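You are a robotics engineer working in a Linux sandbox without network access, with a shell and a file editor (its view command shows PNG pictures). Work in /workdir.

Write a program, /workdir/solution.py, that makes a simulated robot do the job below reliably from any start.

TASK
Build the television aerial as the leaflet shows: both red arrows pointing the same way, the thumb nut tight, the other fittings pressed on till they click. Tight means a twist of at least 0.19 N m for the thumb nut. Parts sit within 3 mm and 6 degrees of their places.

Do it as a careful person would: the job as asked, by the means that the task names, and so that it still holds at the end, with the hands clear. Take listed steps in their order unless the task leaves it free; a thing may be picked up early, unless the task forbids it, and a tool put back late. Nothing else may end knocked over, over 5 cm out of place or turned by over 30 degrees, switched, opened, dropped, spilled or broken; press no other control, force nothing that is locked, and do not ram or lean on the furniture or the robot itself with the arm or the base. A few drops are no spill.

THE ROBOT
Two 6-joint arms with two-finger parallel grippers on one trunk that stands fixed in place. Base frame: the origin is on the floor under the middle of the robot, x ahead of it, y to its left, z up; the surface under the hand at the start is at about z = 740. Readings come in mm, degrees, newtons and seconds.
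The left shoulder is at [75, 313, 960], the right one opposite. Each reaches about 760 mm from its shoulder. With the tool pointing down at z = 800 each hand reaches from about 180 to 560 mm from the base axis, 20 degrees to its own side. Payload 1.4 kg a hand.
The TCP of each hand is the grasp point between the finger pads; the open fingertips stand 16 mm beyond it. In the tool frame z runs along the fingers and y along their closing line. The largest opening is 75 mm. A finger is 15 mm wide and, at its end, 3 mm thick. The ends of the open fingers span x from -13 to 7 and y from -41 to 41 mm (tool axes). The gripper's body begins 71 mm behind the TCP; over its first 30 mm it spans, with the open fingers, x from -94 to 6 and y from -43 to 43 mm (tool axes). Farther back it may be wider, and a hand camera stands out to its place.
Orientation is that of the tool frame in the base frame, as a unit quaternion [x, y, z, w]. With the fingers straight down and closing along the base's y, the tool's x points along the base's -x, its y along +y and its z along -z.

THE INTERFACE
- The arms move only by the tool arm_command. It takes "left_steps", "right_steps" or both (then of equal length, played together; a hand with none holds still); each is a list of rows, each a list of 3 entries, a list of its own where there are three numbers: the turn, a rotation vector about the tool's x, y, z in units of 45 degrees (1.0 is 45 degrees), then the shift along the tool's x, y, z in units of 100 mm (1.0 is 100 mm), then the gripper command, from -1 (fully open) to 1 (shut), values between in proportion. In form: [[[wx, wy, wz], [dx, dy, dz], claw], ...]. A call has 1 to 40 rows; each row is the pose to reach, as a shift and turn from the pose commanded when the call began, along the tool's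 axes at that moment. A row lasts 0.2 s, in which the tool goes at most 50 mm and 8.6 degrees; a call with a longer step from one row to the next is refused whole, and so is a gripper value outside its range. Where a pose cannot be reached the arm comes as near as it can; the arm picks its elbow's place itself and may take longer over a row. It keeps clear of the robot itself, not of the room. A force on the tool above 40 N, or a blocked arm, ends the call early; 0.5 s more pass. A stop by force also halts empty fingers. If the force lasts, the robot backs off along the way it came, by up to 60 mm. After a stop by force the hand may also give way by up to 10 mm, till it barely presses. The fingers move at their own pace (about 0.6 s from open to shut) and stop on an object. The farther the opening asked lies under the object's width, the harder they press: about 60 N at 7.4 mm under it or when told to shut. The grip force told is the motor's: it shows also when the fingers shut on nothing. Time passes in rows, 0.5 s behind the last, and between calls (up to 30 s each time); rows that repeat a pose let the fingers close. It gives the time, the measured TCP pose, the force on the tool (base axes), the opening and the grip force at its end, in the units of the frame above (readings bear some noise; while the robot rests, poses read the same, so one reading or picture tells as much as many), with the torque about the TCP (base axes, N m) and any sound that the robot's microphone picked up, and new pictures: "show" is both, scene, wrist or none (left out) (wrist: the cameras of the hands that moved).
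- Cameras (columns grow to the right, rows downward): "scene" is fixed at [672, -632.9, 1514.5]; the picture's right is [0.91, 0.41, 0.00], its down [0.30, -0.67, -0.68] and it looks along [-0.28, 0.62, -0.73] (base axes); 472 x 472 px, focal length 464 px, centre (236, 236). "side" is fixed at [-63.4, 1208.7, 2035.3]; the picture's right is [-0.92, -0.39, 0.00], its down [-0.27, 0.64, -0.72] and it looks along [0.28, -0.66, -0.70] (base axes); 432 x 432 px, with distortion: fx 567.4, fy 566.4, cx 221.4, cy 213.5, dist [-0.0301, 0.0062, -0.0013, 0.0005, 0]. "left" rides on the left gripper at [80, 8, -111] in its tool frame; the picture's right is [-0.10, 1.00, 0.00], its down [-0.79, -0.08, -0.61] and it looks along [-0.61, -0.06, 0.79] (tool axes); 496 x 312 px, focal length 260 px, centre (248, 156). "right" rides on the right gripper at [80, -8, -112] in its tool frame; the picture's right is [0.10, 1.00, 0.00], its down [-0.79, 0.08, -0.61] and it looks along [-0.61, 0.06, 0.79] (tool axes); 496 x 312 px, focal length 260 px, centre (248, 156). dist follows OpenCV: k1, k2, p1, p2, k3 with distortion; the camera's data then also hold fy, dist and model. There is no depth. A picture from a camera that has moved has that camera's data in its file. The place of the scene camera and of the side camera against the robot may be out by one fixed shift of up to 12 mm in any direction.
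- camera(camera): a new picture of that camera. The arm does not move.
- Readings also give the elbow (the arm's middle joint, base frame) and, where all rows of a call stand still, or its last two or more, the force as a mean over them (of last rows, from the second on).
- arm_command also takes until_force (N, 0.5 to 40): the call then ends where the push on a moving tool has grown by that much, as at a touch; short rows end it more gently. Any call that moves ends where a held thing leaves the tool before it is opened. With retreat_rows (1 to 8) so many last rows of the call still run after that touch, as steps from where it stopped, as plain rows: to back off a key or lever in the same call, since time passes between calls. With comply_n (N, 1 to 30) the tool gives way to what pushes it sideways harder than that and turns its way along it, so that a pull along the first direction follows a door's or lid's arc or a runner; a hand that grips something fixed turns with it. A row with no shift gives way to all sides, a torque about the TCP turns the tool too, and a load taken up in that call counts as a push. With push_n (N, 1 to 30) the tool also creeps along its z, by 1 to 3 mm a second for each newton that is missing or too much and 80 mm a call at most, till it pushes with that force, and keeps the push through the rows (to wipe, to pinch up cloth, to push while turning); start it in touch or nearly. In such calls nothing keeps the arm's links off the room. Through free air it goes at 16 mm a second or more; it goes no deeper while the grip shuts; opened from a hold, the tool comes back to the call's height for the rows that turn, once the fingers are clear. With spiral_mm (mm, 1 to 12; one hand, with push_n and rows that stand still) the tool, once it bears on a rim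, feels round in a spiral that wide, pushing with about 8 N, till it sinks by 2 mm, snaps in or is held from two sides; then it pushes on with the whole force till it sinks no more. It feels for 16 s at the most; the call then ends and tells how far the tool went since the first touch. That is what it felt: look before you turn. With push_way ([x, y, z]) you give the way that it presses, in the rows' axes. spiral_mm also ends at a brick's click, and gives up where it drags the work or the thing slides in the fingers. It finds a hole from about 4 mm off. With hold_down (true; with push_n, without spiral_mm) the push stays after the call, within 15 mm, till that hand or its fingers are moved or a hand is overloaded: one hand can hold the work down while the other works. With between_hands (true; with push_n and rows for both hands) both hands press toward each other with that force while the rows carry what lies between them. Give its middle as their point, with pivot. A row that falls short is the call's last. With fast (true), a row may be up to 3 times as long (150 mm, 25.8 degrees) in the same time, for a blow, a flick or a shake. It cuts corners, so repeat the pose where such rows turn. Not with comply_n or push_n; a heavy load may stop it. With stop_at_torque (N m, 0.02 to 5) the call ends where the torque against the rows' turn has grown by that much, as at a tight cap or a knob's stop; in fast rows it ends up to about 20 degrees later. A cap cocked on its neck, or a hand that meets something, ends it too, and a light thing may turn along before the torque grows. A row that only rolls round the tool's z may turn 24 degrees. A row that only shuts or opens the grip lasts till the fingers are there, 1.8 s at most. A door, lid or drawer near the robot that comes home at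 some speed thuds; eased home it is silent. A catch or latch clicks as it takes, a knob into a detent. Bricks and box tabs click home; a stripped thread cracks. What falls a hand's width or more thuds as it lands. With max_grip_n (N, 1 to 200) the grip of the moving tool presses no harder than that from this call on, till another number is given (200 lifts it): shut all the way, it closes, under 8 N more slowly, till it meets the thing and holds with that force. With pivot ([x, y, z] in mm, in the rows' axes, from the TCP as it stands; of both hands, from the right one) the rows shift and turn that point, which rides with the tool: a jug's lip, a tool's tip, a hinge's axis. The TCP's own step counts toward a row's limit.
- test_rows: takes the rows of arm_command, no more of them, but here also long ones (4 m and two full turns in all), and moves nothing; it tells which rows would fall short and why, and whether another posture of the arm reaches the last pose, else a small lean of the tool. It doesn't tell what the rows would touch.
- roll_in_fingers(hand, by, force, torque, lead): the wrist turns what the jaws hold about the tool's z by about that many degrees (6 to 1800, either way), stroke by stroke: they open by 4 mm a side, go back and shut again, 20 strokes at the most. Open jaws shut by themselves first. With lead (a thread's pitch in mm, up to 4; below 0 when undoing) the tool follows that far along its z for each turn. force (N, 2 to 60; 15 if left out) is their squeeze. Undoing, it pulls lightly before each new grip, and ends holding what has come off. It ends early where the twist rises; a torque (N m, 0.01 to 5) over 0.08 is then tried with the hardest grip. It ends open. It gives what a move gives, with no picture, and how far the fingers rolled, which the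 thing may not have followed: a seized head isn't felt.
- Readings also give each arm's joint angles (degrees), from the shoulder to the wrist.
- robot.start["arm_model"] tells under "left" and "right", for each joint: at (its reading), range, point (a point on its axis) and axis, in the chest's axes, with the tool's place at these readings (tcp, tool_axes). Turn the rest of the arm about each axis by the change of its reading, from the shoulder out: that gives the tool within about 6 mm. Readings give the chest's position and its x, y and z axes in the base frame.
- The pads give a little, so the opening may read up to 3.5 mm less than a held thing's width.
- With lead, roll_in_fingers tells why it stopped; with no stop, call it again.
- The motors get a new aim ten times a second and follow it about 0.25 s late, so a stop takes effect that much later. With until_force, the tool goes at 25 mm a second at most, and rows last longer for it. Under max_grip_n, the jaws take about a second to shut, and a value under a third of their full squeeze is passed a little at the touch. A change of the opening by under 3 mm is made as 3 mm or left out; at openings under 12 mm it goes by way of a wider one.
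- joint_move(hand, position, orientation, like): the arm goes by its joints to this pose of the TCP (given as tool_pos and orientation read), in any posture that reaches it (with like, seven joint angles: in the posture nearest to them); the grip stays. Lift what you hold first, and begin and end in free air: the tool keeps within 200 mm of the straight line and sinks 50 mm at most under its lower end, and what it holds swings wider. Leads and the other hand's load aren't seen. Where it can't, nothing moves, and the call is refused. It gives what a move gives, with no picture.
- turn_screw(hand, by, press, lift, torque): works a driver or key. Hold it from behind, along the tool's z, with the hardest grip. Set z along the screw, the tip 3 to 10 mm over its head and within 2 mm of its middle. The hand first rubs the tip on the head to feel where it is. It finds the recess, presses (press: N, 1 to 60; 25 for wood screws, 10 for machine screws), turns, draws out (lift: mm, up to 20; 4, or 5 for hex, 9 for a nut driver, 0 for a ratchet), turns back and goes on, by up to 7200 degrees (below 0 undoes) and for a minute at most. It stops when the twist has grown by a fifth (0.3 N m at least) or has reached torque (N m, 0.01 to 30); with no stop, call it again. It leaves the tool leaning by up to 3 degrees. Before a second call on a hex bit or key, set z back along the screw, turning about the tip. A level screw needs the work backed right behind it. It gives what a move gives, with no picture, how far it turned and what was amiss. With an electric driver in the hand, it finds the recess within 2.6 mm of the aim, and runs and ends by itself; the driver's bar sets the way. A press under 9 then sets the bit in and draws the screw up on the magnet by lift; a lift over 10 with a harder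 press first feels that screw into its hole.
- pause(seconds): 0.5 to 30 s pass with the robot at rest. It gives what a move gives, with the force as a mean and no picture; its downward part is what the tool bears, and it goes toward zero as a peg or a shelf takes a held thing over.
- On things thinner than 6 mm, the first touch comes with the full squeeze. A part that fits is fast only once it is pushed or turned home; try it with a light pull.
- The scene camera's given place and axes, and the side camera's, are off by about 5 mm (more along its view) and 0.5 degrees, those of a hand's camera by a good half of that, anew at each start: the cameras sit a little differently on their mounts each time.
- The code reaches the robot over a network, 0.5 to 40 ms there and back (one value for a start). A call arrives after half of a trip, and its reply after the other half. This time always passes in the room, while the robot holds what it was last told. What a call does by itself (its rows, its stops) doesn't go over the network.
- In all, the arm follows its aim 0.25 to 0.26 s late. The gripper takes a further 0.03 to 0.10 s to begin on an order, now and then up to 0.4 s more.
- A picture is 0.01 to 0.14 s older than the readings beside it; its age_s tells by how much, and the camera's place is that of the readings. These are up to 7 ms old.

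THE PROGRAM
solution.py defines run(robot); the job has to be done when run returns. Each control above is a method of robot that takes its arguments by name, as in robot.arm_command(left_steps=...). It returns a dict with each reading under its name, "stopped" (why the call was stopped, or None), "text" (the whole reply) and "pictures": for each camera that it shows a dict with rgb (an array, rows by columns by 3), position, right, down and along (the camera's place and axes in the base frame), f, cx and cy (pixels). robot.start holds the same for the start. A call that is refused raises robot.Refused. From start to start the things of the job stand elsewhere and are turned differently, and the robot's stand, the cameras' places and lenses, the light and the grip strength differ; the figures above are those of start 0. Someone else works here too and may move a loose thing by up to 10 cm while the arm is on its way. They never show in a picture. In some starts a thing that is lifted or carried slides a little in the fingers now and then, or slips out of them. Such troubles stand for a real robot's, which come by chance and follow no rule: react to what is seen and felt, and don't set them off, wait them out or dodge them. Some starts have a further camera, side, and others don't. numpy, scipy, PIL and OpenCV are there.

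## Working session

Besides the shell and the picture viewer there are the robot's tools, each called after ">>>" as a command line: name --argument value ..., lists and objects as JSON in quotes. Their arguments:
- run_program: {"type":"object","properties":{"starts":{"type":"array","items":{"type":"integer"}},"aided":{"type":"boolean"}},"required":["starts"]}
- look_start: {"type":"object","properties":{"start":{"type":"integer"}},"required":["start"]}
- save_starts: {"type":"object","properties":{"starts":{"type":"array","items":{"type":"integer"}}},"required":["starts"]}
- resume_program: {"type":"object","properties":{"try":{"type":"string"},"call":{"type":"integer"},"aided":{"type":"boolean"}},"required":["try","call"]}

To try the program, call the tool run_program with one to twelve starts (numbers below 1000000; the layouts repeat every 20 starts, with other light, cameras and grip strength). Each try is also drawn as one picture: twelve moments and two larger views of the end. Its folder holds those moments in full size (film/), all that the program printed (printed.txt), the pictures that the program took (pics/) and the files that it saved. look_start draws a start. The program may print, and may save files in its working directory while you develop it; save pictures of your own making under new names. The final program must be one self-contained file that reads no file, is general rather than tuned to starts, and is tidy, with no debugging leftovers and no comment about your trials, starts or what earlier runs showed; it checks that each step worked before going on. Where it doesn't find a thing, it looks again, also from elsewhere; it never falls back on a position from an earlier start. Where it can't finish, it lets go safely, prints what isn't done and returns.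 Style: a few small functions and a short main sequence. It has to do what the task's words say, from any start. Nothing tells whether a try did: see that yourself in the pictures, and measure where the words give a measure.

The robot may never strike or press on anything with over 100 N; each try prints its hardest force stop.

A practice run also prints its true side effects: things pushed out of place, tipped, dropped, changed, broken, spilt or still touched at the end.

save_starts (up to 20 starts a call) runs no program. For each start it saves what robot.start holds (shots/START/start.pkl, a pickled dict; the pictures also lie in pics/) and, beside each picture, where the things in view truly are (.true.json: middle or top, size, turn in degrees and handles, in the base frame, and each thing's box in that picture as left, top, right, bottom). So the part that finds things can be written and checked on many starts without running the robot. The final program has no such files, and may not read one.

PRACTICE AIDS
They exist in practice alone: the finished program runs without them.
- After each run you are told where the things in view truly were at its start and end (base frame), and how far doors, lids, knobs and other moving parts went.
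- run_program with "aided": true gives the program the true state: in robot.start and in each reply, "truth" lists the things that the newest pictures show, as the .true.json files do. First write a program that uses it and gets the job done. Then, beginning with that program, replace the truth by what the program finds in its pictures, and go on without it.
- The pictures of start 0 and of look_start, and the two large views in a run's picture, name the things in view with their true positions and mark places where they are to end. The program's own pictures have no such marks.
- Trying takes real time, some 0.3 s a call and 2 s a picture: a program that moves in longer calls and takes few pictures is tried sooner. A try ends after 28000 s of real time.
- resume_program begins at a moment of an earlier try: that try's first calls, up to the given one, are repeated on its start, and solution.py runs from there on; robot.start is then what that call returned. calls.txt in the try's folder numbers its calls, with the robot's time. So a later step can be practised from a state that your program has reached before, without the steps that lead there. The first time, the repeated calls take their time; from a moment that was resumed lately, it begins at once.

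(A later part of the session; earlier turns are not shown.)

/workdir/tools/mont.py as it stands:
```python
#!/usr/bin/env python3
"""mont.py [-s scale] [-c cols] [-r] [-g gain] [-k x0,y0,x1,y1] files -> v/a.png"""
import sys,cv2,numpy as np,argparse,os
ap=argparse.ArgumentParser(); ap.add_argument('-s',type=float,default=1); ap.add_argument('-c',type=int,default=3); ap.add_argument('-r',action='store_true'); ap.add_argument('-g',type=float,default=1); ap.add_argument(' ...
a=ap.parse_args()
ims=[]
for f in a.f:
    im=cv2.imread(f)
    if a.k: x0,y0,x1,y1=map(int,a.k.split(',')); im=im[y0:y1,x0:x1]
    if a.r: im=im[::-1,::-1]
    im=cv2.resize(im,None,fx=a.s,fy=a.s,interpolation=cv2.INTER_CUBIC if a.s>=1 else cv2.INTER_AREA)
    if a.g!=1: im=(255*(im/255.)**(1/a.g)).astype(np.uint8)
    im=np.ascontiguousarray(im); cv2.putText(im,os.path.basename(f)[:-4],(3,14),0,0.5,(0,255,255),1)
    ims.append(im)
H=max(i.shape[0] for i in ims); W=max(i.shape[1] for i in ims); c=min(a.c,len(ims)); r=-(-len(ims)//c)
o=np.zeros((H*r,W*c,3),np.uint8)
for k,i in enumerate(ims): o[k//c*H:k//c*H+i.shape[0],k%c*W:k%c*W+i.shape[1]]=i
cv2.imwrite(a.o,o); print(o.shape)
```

```bash
cd /workdir && cat src/77_search.py
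```

```text
# ---------------------------------------------------------------- looking round

SURVEY = ((250, 450, -18), (250, 280, -18), (255, 100, -18), (390, 100, 0), (410, 280, 0), (410, 450, 0))
BOARDS = {'fittings board': -1, 'rod board': 1}


def extent(world, parts, margin=0):
    corners = world.boxes(parts).reshape(-1, 3)[:, :2]
    return np.array([corners.min(0) - margin, corners.max(0) + margin])


def overview(world):
    """Pictures of the whole table from above."""
    views = []
    for arm in world.arms:
        world.find_mount(world.picture(arm))
    for arm in world.arms:
        for x, y, pitch in SURVEY:
            travel(world, arm, pointing((x, y * SIDE[arm.hand], 950), 0, pitch), show=True)
            views.append(world.picture(arm))
            world.find_mount(views[-1])
        arm.white = np.median([view.white() for view in views if view.arm is arm], 0)
    return views


def pin_down(world, part, views, area, level):
    """Finds a big thing, which also tells how the arms are out of true. Starts from different pictures in turn
    and keeps the outcome that all of them bear out best."""
    before, best, chosen = world.snapshot(), 0, None
    for first in [views] + [[view] for view in views] + [list(pair) for pair in zip(views, views[1:])]:
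        fit = find(world, part, first, area, level=level)
        if fit:
            for view in sorted(views, key=lambda view: apart(view.camera, fit.views[0].camera)[0]):
                if view not in fit.views:
                    world.track(view, part)
            after = world.snapshot()
            quality, n = np.array([world.track(view, part, 1) for view in views]).T
            score = quality @ n / n.sum() * hue_match(world, part, views)
            if score > best:
                best, chosen = score, after
        world.go_back(before)
    world.go_back(chosen or before)
    return bool(chosen)


def mark_out(world):
    """Notes the part of the table that is sure to be there, and fences off the leaflet behind it."""
    right, left = (extent(world, [world.parts[name]]) for name in BOARDS)
    world.area = extent(world, [world.parts[name] for name in BOARDS])
    far = world.area[1, 0]
    world.fence = np.array([cuboid((far + back, right[1, 1] - 35, TABLE), (1100, left[0, 1] + 30, TABLE + top))
                            for back, top in ((35, 45), (55, 100), (80, 170), (110, 400))]
                           + [cuboid((far + 170, -900, TABLE), (1100, 900, 1100))])


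def survey(world):
    """Gets a first idea of where everything is."""
    views = overview(world)
    for name, side in BOARDS.items():
        own, area = [view for view in views if SIDE[view.arm.hand] == side], np.sort([(250, 100 * side), (650, 560 * side)], 0)
        if not pin_down(world, world.parts[name], own, area, 15):
            raise Trouble('the %s was not found' % name)
    mark_out(world)
    fittings, rods, foot = (world.parts[name] for name in (*BOARDS, 'foot'))
    if not pin_down(world, foot, views, ((200, -250), (700, 300)), 20):
        locate(world, foot)
    foot.last = world.middle(foot)
    for view in views:
        for part in (fittings, rods, foot):
            world.track(view, part)
    for part in world.parts.values():
        if part.seat is not None:
            area = (extent(world, [fittings, rods], 30) if part.name == 'boom' else
                    extent(world, [rods], 100) if part.name in ROD_LENGTHS else extent(world, [fittings], 60))
            fit = find(world, part, views, area, None if part.cues else part.rests[:1], least=.45,
                       first=[] if part.home is None else [fittings.pose @ part.home])
            part.last = world.middle(part) if fit else np.r_[area.mean(0), BOARD]
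    for name in ('reflector', 'mast', 'dipole', 'boom'):
        if world.parts[name].pose is None:
            locate(world, world.parts[name])


def examine(world, part):
    """Looks closely at a part where it is thought to be, from several sides if it isn't plain how it lies."""
    place, size = world.middle(part), norm(part.body - part.middle)[0]
    views, ways, pose, fit = [], [], part.pose, None
    while len(views) < 3:
        end_on = bool(part.cues and views and abs(pose[2, 2]) < .9)
        view = look_at(world, place, 160 + .8 * size, ways, [views[0].arm] if views else None, pose[:3, 2] * end_on, 25)
        if view is None:
            break
        views.append(view)
        fit = find(world, part, views, (place[:2] - 25, place[:2] + 25), first=[pose], least=.48 * max(part.plain, .85))
        if fit:
            pose = fit.pose
            plain = pose[2, 2] > .995 or len(views) > 1 and (fit.odds > 1 or not part.cues)
            if fit.quality > .6 and fit.lead > 1.1 and plain:
                break
        elif len(views) > 1:
            break
    if not fit:
        world.forget(part)
    return bool(fit)


def examine_neighbours(world, part):
    """Looks at the loose things close to a part, which may have been knocked or mistaken."""
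    for other in world.known():
        loose = other.base and not other.holder and other is not part
        if loose and separation(world.boxes([other]), as_boxes(world.boxes([part]))) < 30:
            examine(world, other)


def locate(world, part):
    """Makes sure of where a part is. If it isn't where it was, looks round from all sides, farther and farther."""
    part.sought = True
    if part.pose is not None and examine(world, part):
        return
    last = np.array([430, 0]) if part.last is None else part.last[:2]
    spots = [(spot, []) for spot in last + 130 * np.array(list(itertools.product(range(-4, 5), repeat=2)))
             if 140 < spot[0] < 720 and abs(spot[1]) < 640]
    for _ in range(30):
        spot, ways = min(spots, key=lambda spot: norm(spot[0] - last) + 125 * len(spot[1]))
        view = look_at(world, np.r_[spot, BOARD], 270, ways, room=38)
        if view is None:
            ways += [Z] * 9
        elif find(world, part, [view], (spot - 190, spot + 190), least=.47 * max(part.plain, .85)) and examine(world, part):
            return
    raise Trouble('the %s was not found' % part.name)
```

```bash
cd /workdir && P=runs/072_start155/pics; python3 tools/mont.py -c 3 -g 1.2 -o exp/a155.png $P/207_right.png $P/209_right.png $P/211_right.png $P/212_right.png $P/224_right.png $P/225_right.png $P/226_right.png $P/229_right.png $(ls $P/*.png | awk -F/ '{n=substr($NF,1,3)+0; if(n>230) print}' | tail -4); ls $P/*.png | awk -F/ '{n=substr($NF,1,3)+0; if(n>230) printf "%s ",$NF}'; echo; sed -n '170,225p' runs/072_start155/calls.txt | tr '\n' ';' | sed 's/ s arm_command//g'; echo; ls runs/072_start159/pics/*.png | awk -F/ '{n=substr($NF,1,3)+0; if(n>628 && n<800) printf "%s ",substr($NF,1,5)}'
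```

```text
(1248, 1488, 3)
233_right.png 237_right.png 240_right.png 243_right.png 246_right.png 249_right.png 252_right.png 256_right.png 259_right.png 262_right.png 265_right.png 268_right.png 271_right.png 275_right.png 278_right.png 281_right.png 284_right.png 287_right.png 
170 445.5;171 447.1;172 448.4;173 449.9;174 459.2;175 460.9;176 462.4;177 463.7;178 464.6;179 465.6;180 466.5;181 469.3;182 470.6;183 472.0;184 473.3;185 474.9;186 475.8;187 477.8;188 479.3;189 482.8;190 484.4;191 485.7;192 487.4;193 491.1;194 493.3;195 494.6;196 496.0;197 498.0;198 499.4;199 500.8;200 503.0;201 504.4;202 505.8;203 507.9;204 509.2;205 510.6;206 512.7;207 514.1;208 515.4;209 517.7;210 519.0;211 520.4;212 522.5;213 523.9;214 525.3;215 527.4;216 528.7;217 530.1;218 532.3;219 533.7;220 535.0;221 537.1;222 538.5;223 540.6;224 542.8;225 544.2;
643_l 644_l 645_l 648_l 649_l 650_l 651_l 654_r 656_l 658_r 660_l 662_r 664_l 665_l 667_l 668_l 670_r 672_l 673_l 675_r 677_l 678_l 679_l 681_r 684_l 686_r 688_l 690_r 692_l 694_r 696_l 698_r 700_l 704_l 705_l 706_l 707_l 709_r 711_l 713_r 715_l 717_r 720_l 721_l 722_l 723_l 725_r 727_l 728_l 730_r 732_l 733_l 734_l 736_r 739_l 741_r 743_l 745_r 747_l 749_r 751_l 753_r 755_l 759_l 760_l 761_l 762_l 764_r 766_l 768_r 770_l 772_r 774_l 775_l 776_l 777_l 780_r 782_l 783_l 785_r 787_l 788_l 789_l 791_r 793_l 795_r 797_l 799_r 
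```

View /workdir/exp/a155.png

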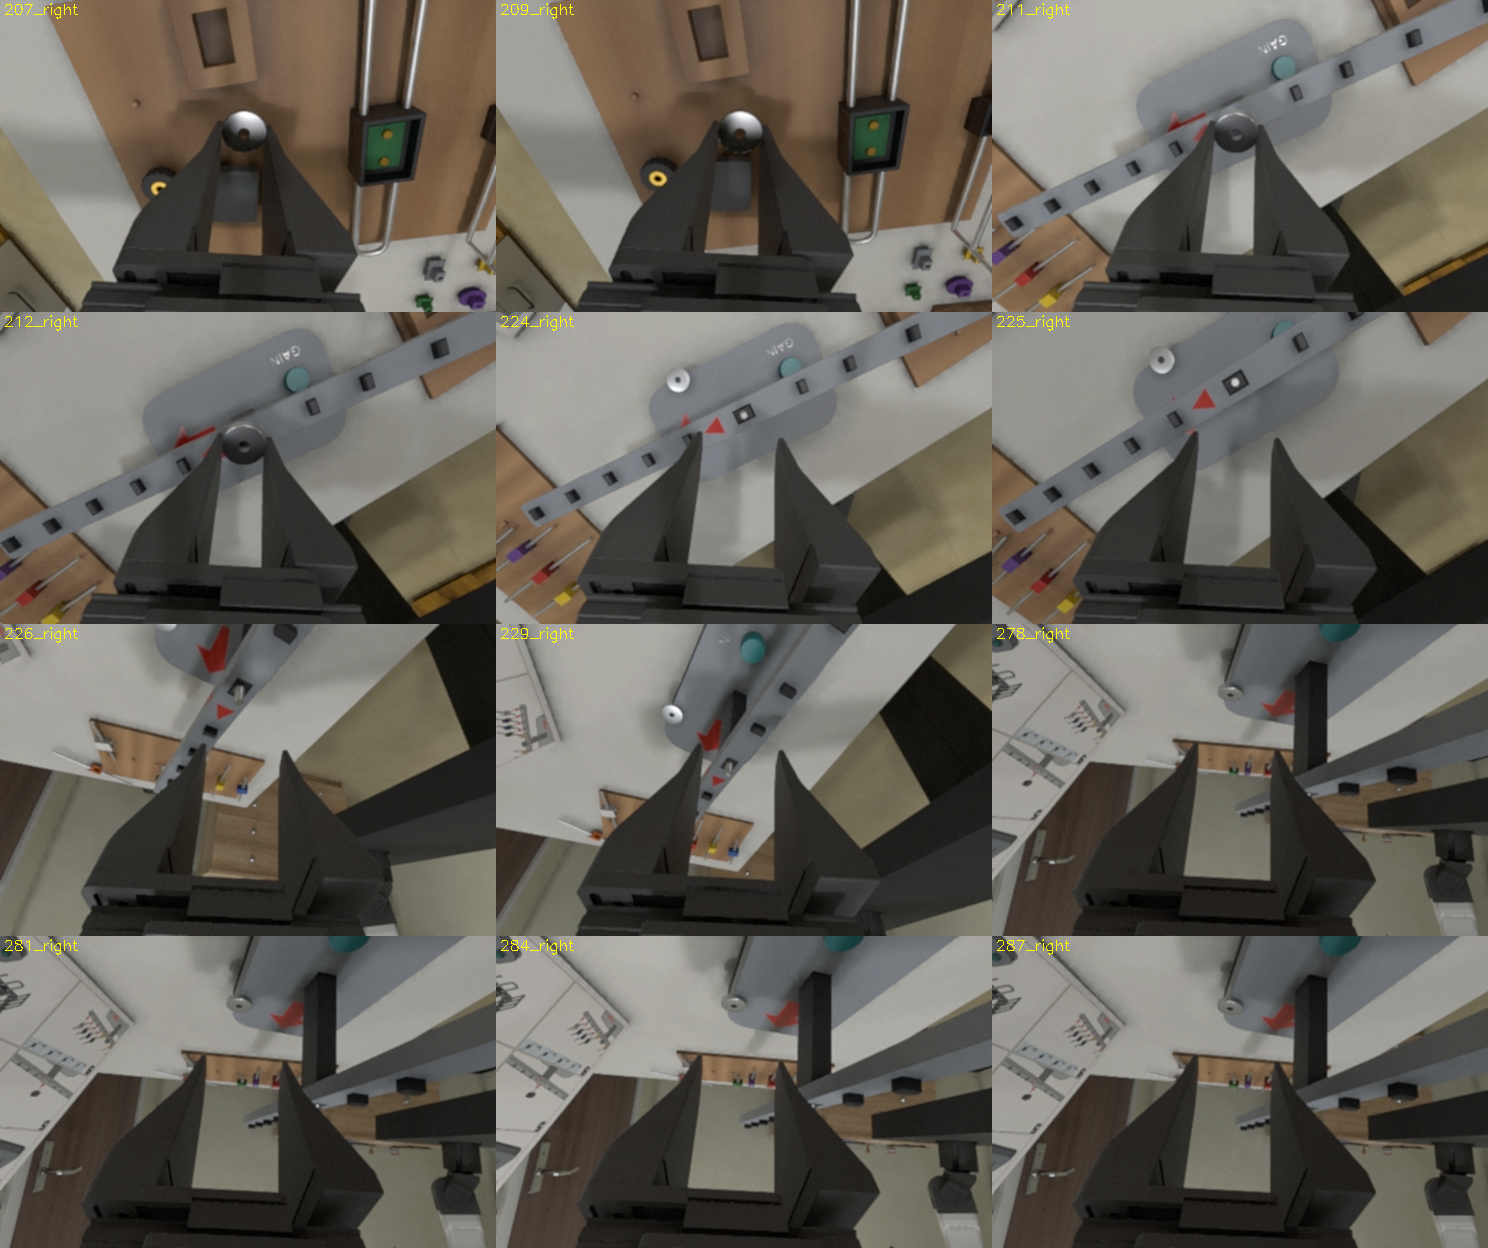

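```bash
cd /workdir && P=runs/072_start159/pics; python3 tools/mont.py -c 3 -g 1.2 -o exp/a159.png $P/628_left.png $P/643_left.png $P/644_left.png $P/645_left.png $P/648_left.png $P/649_left.png $P/650_left.png $P/651_left.png $P/654_right.png; sed -n '520,600p' runs/072_start159/calls.txt | tr '\n' ';' | sed 's/ s arm_command//g'; echo;  ls $P/*.png | awk -F/ '{n=substr($NF,1,3)+0; if(n>500 && n<650) printf "%s ",substr($NF,1,5)}'; echo; cat src/75_find.py; grep -n "washer" src/*.py | cut -c1-210; sed -n 228,240p src/30_parts.py
```

```text
(936, 1488, 3)
520 1130.0;521 1130.9;522 1133.0;523 1134.1;524 1135.1;525 1136.0;526 1142.5;527 1143.4;528 1144.8;529 1146.1;530 1147.4;531 1148.7;532 1150.0;533 1151.3;534 1152.7;535 1154.0;536 1156.3;537 1158.8;538 1159.7;539 1166.3;540 1167.4;541 1168.7;542 1170.0;543 1171.3;544 1172.7;545 1174.0;546 1175.3;547 1176.6;548 1177.9;549 1180.2;550 1181.2;551 1182.5;552 1184.4;553 1190.9;554 1192.0;555 1193.3;556 1194.7;557 1196.0;558 1197.3;559 1198.6;560 1199.9;561 1201.2;562 1202.5;563 1204.5;564 1206.2;565 1212.7;566 1213.6;567 1215.0;568 1216.3;569 1217.6;570 1218.9;571 1220.2;572 1221.6;573 1222.9;574 1224.2;575 1226.2;576 1227.1;577 1228.8;578 1230.9;579 1231.8;580 1238.4;581 1239.3;582 1240.6;583 1241.9;584 1243.2;585 1244.6;586 1245.9;587 1247.2;588 1248.5;589 1249.8;590 1250.8;591 1252.9;592 1255.3;593 1260.4;594 1261.9;595 1263.2;596 1265.9;597 1269.7;598 1273.8;599 1277.7;600 1285.3;
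505_l 506_l 507_l 508_l 509_l 535_l 536_l 537_l 569_l 601_l 628_l 643_l 644_l 645_l 648_l 649_l 


# ---------------------------------------------------------------- finding things

CELL = 4.0
FOUND = .52


def grid(low, high):
    return np.stack(np.meshgrid(*(np.arange(a, b, CELL) for a, b in zip(low[:2], high[:2])), [0], indexing='ij'), -1)[:, :, 0]


def overhead(views, images, points):
    """The pictures, or maps made of them, read off at a grid of points."""
    total = weight = 0
    for view, image in zip(views, images):
        Q = apply(inv(view.camera), points)
        uv = view.pixels(Q).astype('f4')
        w = (cv2.remap(view.free, uv, None, cv2.INTER_NEAREST) * (300 / norm(Q)) ** 3)[..., None]
        total, weight = total + w * cv2.remap(image, uv, None, cv2.INTER_LINEAR).reshape(*uv.shape[:2], -1), weight + w
    return (total / (weight + .03)).astype('f4')


def footprint(half, yaw):
    """A filter that weighs the inside of a turned rectangle against a band round it."""
    band = 8 + .4 * min(min(half), 30)
    span = np.arange(-np.ceil((norm(half) + band + 4) / CELL), np.ceil((norm(half) + band + 4) / CELL) + 1) * CELL
    points = np.stack(np.meshgrid(span, span, indexing='ij'), -1) @ turn(Z, yaw)[:2, :2]
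    beyond = (np.abs(points) - half).max(-1)
    inside, outside = np.clip(-beyond / CELL, 0, 1), (beyond > 4) & (beyond < 4 + band)
    return inside / inside.sum() - .8 * outside / outside.sum()


def yaws_of(part, rest, fine):
    """The turns about the upright that make a resting part look different, in steps of `fine` mm at its ends."""
    upright = abs(rest[2, 2]) > .9
    period = 360 / len(part.turns) if upright else 360
    count = period / np.degrees(fine / norm(apply(rest, part.shape.boxes)[..., :2]).max())
    return np.linspace(0, period, 1 if period < 20 else int(np.clip(count, period / 20, period / 3)), endpoint=False)


def patches(world, part, views, area, rests):
    """Places in an area where the pictures have a part's colour and size, the likeliest first.
    Gives each with the resting poses that suit it."""
    size = norm(part.body - part.middle)[0]
    points = grid(area[0] - size - 20, area[1] + size + 20)
    points[..., 2] = world.ground(points)
    for view in views:
        view.free = world.recall(view).uncovered()
    colours = [likeness(cv2.GaussianBlur(view.image, (0, 0), .8) / view.arm.white, part.colours) for view in views]
    pale = part.colours[0][2] > 1.5
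    busy = overhead(views, [view.corners() for view in views], points + 6 * Z)[..., 0] if pale else None
    poses, scores = [], []
    for rest in rests:
        corners = apply(rest, part.body)
        low, high = corners.min(0), corners.max(0)
        levels = np.linspace(low[2], high[2], 2 * int((high - low)[2] / 30) + 3)[1::2]
        solid = np.min([overhead(views, colours, points + z * Z) for z in levels], 0)[..., 0]
        for yaw in yaws_of(part, rest, 14):
            score = cv2.filter2D(solid, -1, footprint(high[:2], yaw), borderType=cv2.BORDER_CONSTANT)
            poses.append((rest, yaw))
            scores.append((score + .12 * solid) * busy if pale else score)
    scores = np.array(scores) * ((points[..., :2] > area[0]) & (points[..., :2] < area[1])).all(-1)
    best = scores.max(0)
    peaks = np.argwhere((best == cv2.dilate(best, np.ones((9, 9)))) & (best > .3 * best.max()))
    for i, j in sorted(peaks, key=lambda k: -best[tuple(k)])[:8 if size < 60 else 2]:
        near = scores[:, max(i - 1, 0):i + 2, max(j - 1, 0):j + 2].max((1, 2))
        yield points[i, j], [pose for pose, score in zip(poses, near) if score > .85 * best[i, j] or size < 60]


def seeing(views, part, pose):
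    """The views that show a part in some pose, the best first."""
    def merit(view):
        return len(view.outline(part.shape, inv(view.camera) @ pose)[0])
    merits = [merit(view) for view in views]
    return [views[k] for k in np.argsort(merits)[::-1] if merits[k] > max(12, .5 * max(merits))]


def laid(world, part, view, C, rest):
    """A pose that was seen by a camera, moved along the line of sight till the part rests."""
    pose = view.camera @ C
    middle, eye = apply(pose, part.middle), view.camera[:3, 3]
    height = world.ground(middle) + apply(rest, part.middle)[2]
    middle = eye + (middle - eye) * (height - eye[2]) / (middle[2] - eye[2])
    return shift(*middle[:2], world.ground(middle)) @ turn(Z, yaw_of(pose @ inv(rest))) @ rest


def guesses(world, part, view, place, poses):
    """The resting poses near a place whose outlines match a picture best."""
    back, radius = inv(view.camera), 14 * view.f / norm(place - view.camera[:3, 3])
    reach = norm(part.shape.boxes - part.middle).max()

    def tried(rest, yaw):
        return (*view.slide(part.shape, back @ shift(place) @ turn(Z, yaw) @ rest, radius), rest, yaw)

    found = []
    for rest in part.rests + part.leans:
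        coarse = sorted((tried(r, yaw) for r, yaw in poses if r is rest), key=lambda t: -t[0])
        for first in [t for k, t in enumerate(coarse[:4]) if all(abs((t[3] - u[3] + 180) % 360 - 180) > 45 for u in coarse[:k])]:
            steps = np.degrees(np.array([-7, -3.5, 3.5, 7]) / reach) * (len(coarse) > 1 or reach > 60)
            found.append(max([first] + [tried(rest, first[3] + step) for step in steps if step], key=lambda t: t[0]))
    return [(score, laid(world, part, view, C, rest)) for score, C, rest, _ in found]


def doubt(part, pose, level, height, tilt, yaw):
    """The covariance of a part's pose from deviations of its middle and of its turn, in the room's axes."""
    return spread(level, level, height, tilt, tilt, yaw, about=shift(part.middle) @ frame(pose[:3, :3].T))


def hue_match(world, part, views):
    """How far the pictures have the part's colour where it is thought to be, and red where its arrow is."""
    inner = part.middle + .5 * (part.body - part.middle)
    shares = []
    for points, colours in ((inner, part.colours), ([part.arrow] if part.arrow else [], [PAINT['red']])):
        seen = []
        for view in views if len(points) else ():
            C = inv(world.refresh(view).camera) @ world.where(part)
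            ok = view.in_sight(part.shape if points is not inner else Shape(), C, np.array(points), part.shape)
            ok &= points is inner or unit(inv(C)[:3, 3] - part.arrow)[2] > .25
            seen += list(likeness(view.colours(view.pixels(apply(C, points))[None])[0] / view.arm.white, colours)[ok])
        unseen = 0 if points is inner and part.base else .7 if len(points) else 1
        shares.append(np.mean(seen) / .4 if seen else unseen)
    return np.interp(min(shares), (0, .25, 1), (.3, .7, 1))


def has_room(world, part):
    """Whether a part's middle lies outside the leaflet and the things whose places are sure."""
    sure = [other for other in world.known() if part not in other.lineage() and (other.sought or other.fitted)]
    middle, axes, half = as_boxes(np.r_[world.fence, world.boxes(sure)])
    return not (np.abs((world.middle(part) - middle)[:, None] @ axes)[:, 0] < half + 2).all(1).any()


class Fit:
    """A part fitted to pictures from a first pose, with the state of the world that follows from it."""

    def __init__(self, world, part, views, pose, sigmas):
        before = world.snapshot()
        world.put(part, pose, doubt(part, pose, *sigmas))
        quality, n, odds = np.array([(*world.track(view, part, .4), world.right_way_round(view, part)) for view in views]).T
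        self.quality = quality @ n / (n.sum() + 1e-6) * hue_match(world, part, views) * (not part.base or has_room(world, part))
        self.quality *= 1 if part.last is None else np.interp(norm((world.middle(part) - part.last)[:2]), (150, 350), (1, .8))
        self.odds = odds.sum()
        self.merit = (self.quality - .35) * n.sum() ** .4 * (1 + .05 * pose[2, 2] - .01 * sigmas[2]) * 1.5 ** min(0, self.odds)
        self.views, self.sigmas, self.pose, self.after = views, sigmas, part.pose, world.snapshot()
        world.go_back(before)


def leaning(part, pose):
    """A flat pose, and those like it in which a part is propped up on one side."""
    middle = apply(pose, part.middle)
    level = [axis for axis in pose[:3, :3].T if abs(axis[2]) < .5]
    for axis, angle in [(X, 0), *itertools.product(level, (-22, 22))]:
        M = turn(axis, angle) @ shift(-middle) @ pose
        lowest = apply(M, part.shape.boxes)[..., 2].min()
        if -lowest < middle[2] - apply(pose, part.body)[:, 2].min() + 8:
            yield shift(middle + 1.5 * Z) @ M


def flat(part, pose):
    """Whether a pose is as good as one in which a part rests."""
    return min(np.ptp(part.body @ (M[2, :3] - rest[2, :3])) for M in pose @ part.turns for rest in part.rests) < 5


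def twins(part, pose):
    """Poses in which a part looks much the same, but for its arrow or its hole."""
    axes = [Z] if part.arrow else [Y] if part.cues or part.name in ('lid', 'dipole') else []
    return [part.flipped(pose, axis) for axis in axes]


def find(world, part, views, area, rests=None, level=4, first=(), least=FOUND):
    """Searches an area, given by two corners, for a part in some pictures, trying the poses `first` too.
    Books the best fit and gives it, if it is good."""
    def ranked(more):
        return sorted(fits + more, key=lambda fit: -fit.merit * (fit.quality > least))

    world.forget(part)
    found, fits = [], []
    for place, poses in patches(world, part, views, np.array(area), rests or part.rests + part.leans):
        for view in seeing(views, part, shift(place) @ turn(Z, poses[0][1]) @ poses[0][0])[:1]:
            here = sorted(guesses(world, part, view, place, poses), key=lambda guess: -guess[0])
            found += [(score * .95 ** k, pose) for k, (score, pose) in enumerate(here)]
    found.sort(key=lambda guess: -guess[0])
    for pose in [*first] + [pose for score, pose in found[:12] if score > .5 * found[0][0]]:
        shown = views if len(views) < 4 else seeing(views, part, pose)[:3]
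        if shown:
            fits = ranked([Fit(world, part, shown, pose, (level, .25, .3, 3) if flat(part, pose) else (level, 3, 10, 6))])
    if not fits:
        return None
    if part.base and not rests and fits[0].quality < (.85 if part.cues else .6):
        propped = [Fit(world, part, fit.views, pose, (level, 3, 10, 6)) for fit in fits[:3] for pose in leaning(part, fit.pose)]
        fits = ranked([fit for fit in propped if not flat(part, fit.pose)])
    best = fits[0]
    fits = ranked([Fit(world, part, best.views, pose, best.sigmas) for pose in twins(part, best.pose)])
    best = fits[0]
    rivals = [fit.merit for fit in fits if min(apart(best.pose @ M, fit.pose)[1] for M in part.turns) > 45]
    best.lead = best.merit / max(rivals + [.01])
    if best.quality < least:
        return None
    world.go_back(best.after)
    return best
src/30_parts.py:7:ORDER = ('mast', 'knob', 'boom', 'washer', 'nut', 'dipole', 'reflector', 'lid', *ROD_LENGTHS)
src/30_parts.py:67:def washer_shape():
src/30_parts.py:164:        washer=shallow(.8, across, 25, (0, -8, 8, 16, 24, 32)),
src/30_parts.py:192:        self.base, self.seat, self.depth, self.catch = None, None, 0, name not in ('boom', 'washer', 'nut')
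src/30_parts.py:224:        Part('washer', washer_shape(), 24, [((.86, .88, .91), .4, 3)])]
src/30_parts.py:229:              ('washer', 'boom', (0, 0, 12), 11.3), ('nut', 'boom', (0, 0, 16.6), 7.4), ('lid', 'dipole', (0, 0, 20.2), 3.4)]
    places = [('mast', 'foot', (0, 0, 8.3), 20), ('knob', 'foot', (-62, -15, 28.5), 10.5), ('boom', 'mast', (0, 0, 109.5), 11),
              ('washer', 'boom', (0, 0, 12), 11.3), ('nut', 'boom', (0, 0, 16.6), 7.4), ('lid', 'dipole', (0, 0, 20.2), 3.4)]
    for name, base, seat, depth in places + [(name, 'boom', (x, 0, 12), 6.4) for name, x in STUDS.items()]:
        kit[name].base, kit[name].seat, kit[name].depth = kit[base], shift(seat), depth
    return kit
```

View /workdir/exp/a159.png

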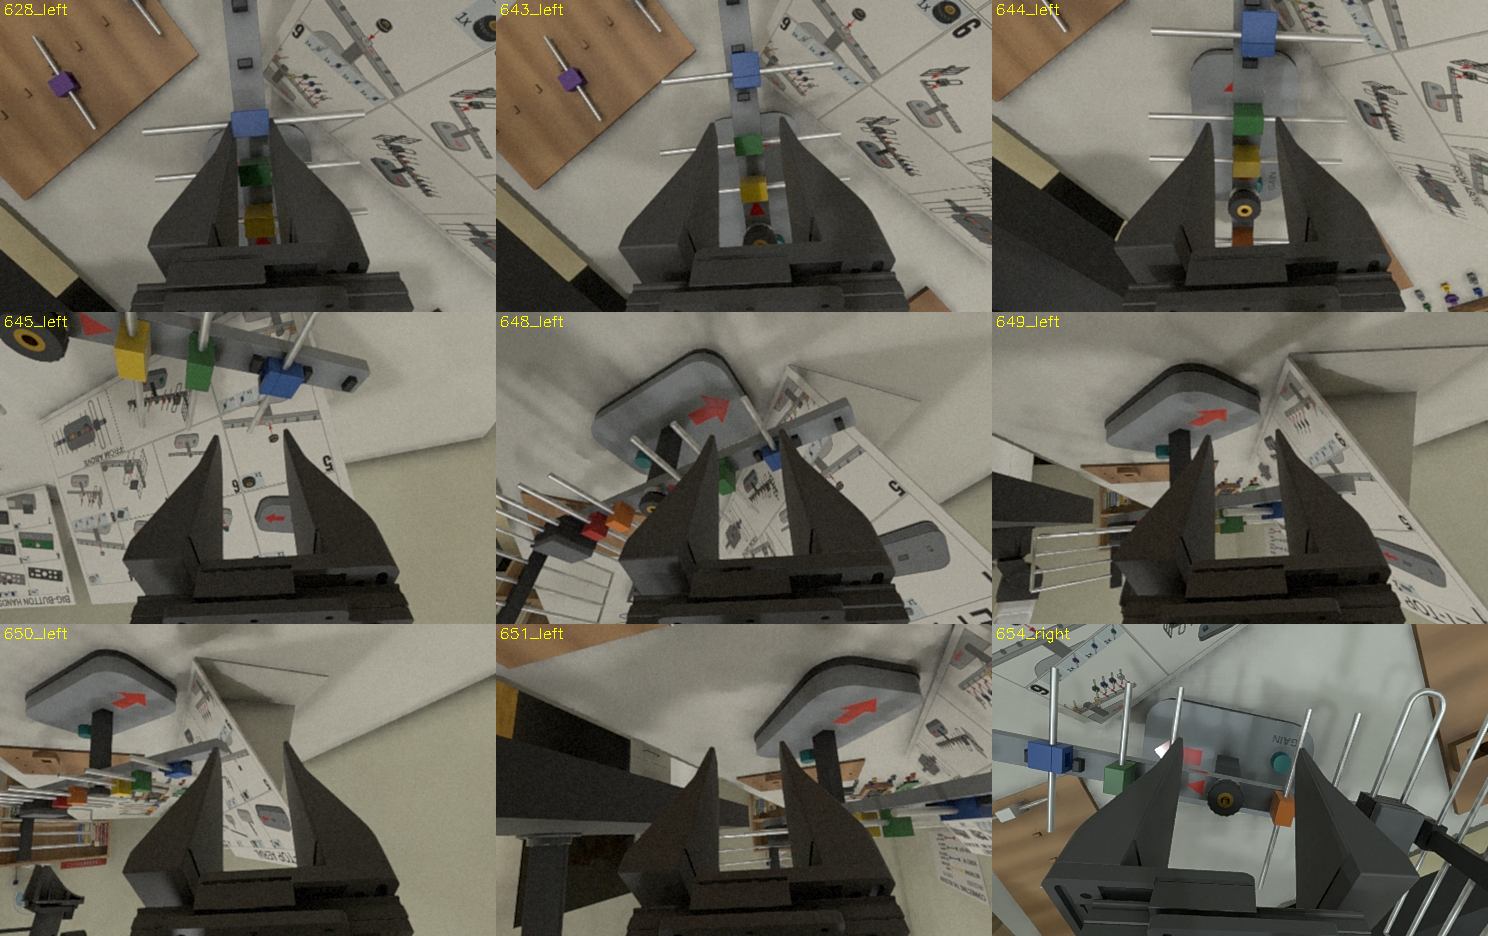

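```bash
cd /workdir; ls exp | tr '\n' ' ' | cut -c1-900; echo; cat mk; cat exp/dbg.py 2>/dev/null | cut -c1-220 | head -70; f=runs/067_start121/log.txt; grep -n -i "washer" $f | cut -c1-220 | head -30; sed -n '/def bear/,/def relax/p' src/50_arm.py; sed -n '/def relax/,/^$/p' src/50_arm.py; sed -n 67,72p src/30_parts.py
```

```text
a155.png a159.png bak common.py d2.py data.py dbg.py dith.py e1.py e2.py e3.py e4.py e5.py e6.py e7.py e8.py e9.py ends071.png fric.py k.py k2.py m140.png r1.py r2.py self.py t1.py t2.py t3.py x1.py x10.py x2.py x3.py x4.py x5.py x6.py x7.py x8.py x9.py 

#!/bin/bash
# mk [exp]: builds solution.py
cd /workdir
if [ -n "$1" ]; then cat src/[1-8]*.py exp/common.py $(for e in "$@"; do echo exp/$e.py; done) > solution.py; else cat src/*.py > solution.py; fi
python -c "import ast;ast.parse(open('solution.py').read())"
import time,traceback
W=[None]
def now(): return max(a.reply['t'] for a in W[0].arms)
D=np.array([1,1,1,57.3,57.3,57.3])
OUT=[]
import resource,signal
def _alarm(*a): raise TimeoutError('wall clock')
if not globals().get('LOUD'):
    try: resource.setrlimit(resource.RLIMIT_DATA,(1300<<20,1300<<20)); signal.signal(signal.SIGALRM,_alarm); signal.alarm(3000)
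    except Exception as e: print('no guard',e)
T0=time.time()
def say(*a):
    if time.time()-T0>3000: raise TimeoutError('wall clock')
    OUT.append(' '.join(map(str,('%6.1f'%now(),*a))))
    if not globals().get('LOUD'): open('log.txt','a').write(OUT[-1]+'\n')
    if globals().get('LOUD'): print(OUT[-1],flush=True)
TAPE=[]; TF=None if globals().get('LOUD') else open('tape.tmp','wb')
class Recorder:
    def __init__(s,robot): s.robot=robot; s.start=robot.start; s.Refused=robot.Refused; s.note('start',{},robot.start)
    def note(s,name,k,r):
        c=dict(r); c['pictures']={n:{**p,'rgb':cv2.imencode('.png',p['rgb'])[1]} for n,p in (r.get('pictures') or {}).items() if n in SIDE}
        TAPE.append(name); pickle.dump((name,k,c),TF); return r
    def __getattr__(s,name): return lambda **k:s.note(name,k,getattr(s.robot,name)(**k))
def dump():
    if globals().get('LOUD'): return
    print('rss %d MB cpu %d s wall %d s'%(resource.getrusage(0).ru_maxrss>>10,time.process_time(),time.time()-T0))
    open('log.txt','w').write('\n'.join(OUT)+'\n'); pickle.dump(LOG,open('log.pkl','wb')); LOG.clear()
    TF.close(); f=open('tape.tmp','rb'); pickle.dump([pickle.load(f) for _ in TAPE],open('tape.pkl','wb')); import os; os.remove('tape.tmp')
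TH={}
_take=Arm.take
def _tk(self,reply):
    TH.update(truths(reply)); r=_take(self,reply)
    x=[l for l in reply['text'].split('\n') if l.startswith('heard')]
    if W[0] and (reply.get('stopped') or x or 'out of reach' in reply['text']): say('   !',self.hand,reply.get('stopped'),x,'out of reach' in reply['text'],self.force,self.width)
    return r
Arm.take=_tk
def centre(w,p):
    B=p.shape.boxes.reshape(-1,3); return apply(w.where(p),(B.min(0)+B.max(0))/2)
def tru(n):
    t=TH.get(n); return t and 'T(%d %d %d y%d t%d z%d)'%(*t['centre'],t['yaw'],t['tilt'],t['foot_top_z'][0])
def est(w,p):
    if p not in w.known(): return p.name+':none'
    M=w.where(p); return '%s(%d %d %d y%d t%d)'%(p.name,*np.rint(centre(w,p)),round(yaw_of(M)),round(np.degrees(np.arccos(np.clip(M[2,2],-1,1)))))
def wrap(name,after=None,before=None):
    f=globals()[name]
    def g(*a,**k):
        if before: before(*a,**k)
        t=time.process_time(); r=f(*a,**k); g.cpu=time.process_time()-t
        if after: after(r,*a,**k)
        return r
    globals()[name]=g
QS=[]
_track=World.track
def _tr(self,view,part,*a,**k):
    r=_track(self,view,part,*a,**k); QS.append((part.name[:4],r[0])); return r
World.track=_tr
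_pic=World.picture
def _pc(self,arm):
    v=_pic(self,arm); QS.clear(); keep(v,'',poses={p.name:self.where(p) for p in self.known()},white=arm.white); LOG[-1]['rgb']=cv2.imencode('.png',v.rgb)[1]; return v
World.picture=_pc
def stamp():
    w=W[0]
    if LOG and w:
        a=w.arms[LOG[-1]['hand']=='right']; LOG[-1].update(after={p.name:w.where(p) for p in w.known()},cam2=a.tool@a.mount,mount=a.mount)
_c2=Arm.call
def _call2(self,*a,**k):
    if LOG and 'after' not in LOG[-1]: stamp()
    return _c2(self,*a,**k)
Arm.call=_call2
def qs(): return '#%d '%(len(LOG)-1)+' '.join('%s%.2f'%q for q in dict(QS).items() if q[1] and q[0] not in('fitt','rod '))
1:  31.6 survey foot(502 104 759 y85 t0) fittings board(489 -224 751 y0 t1) rod board(487 459 746 y180 t1) boom(354 113 749 y-83 t0) dipole(530 -224 760 y-1 t0) mast(436 -144 816 y90 t1) reflector(611 -225 797 y180 t0) k
66: 309.5 examine True washer(375 -172 750 y0 t0) T(379 -173 750 y90 t0 z748) #40 q0.90 lead9.00 odds0.0 n1
67: 309.5 plan washer right final 25 [41, 41] [ 17.  31. 119.  30. -24. -88.] [37. 51. 54. 52.  0.  3.] cpu0.2
79: 358.0 SITS washer(492 22 872 y79 t2) T(494 21 873 y19 t0 z870) [-0.37 -0.42 -0.2  -0.2   0.1   0.  ]
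80: 358.0 SAVED washer call 137
    def bear(self, force, point=(0, 0, 0), torque=(0, 0, 0), rows=3, **options):
        """Stays where it is and presses with a force at a point; with no force it comes to rest."""
        self.target = self.q
        aim = forward(self.hand, self.read + self.lag + self.give(self.q, force, point, torque))
        return self.send([between(self.command, aim, min(1, (k + 1) / rows)) for k in range(rows + 1)], **options)

    def relax(self, **options):
    def relax(self, **options):
        return self.bear((0, 0, 0), **options)

def washer_shape():
    return Shape().disc(25, 0, 4.6).mark(ring(6, 4.6))


def nut_shape():
    S = Shape().loft(ring(14, 2.8), ring(27.3, 5), ring(26.1, 14), skip=(0,)).disc(13.3, 0, 2.8, skip=(1,))
```

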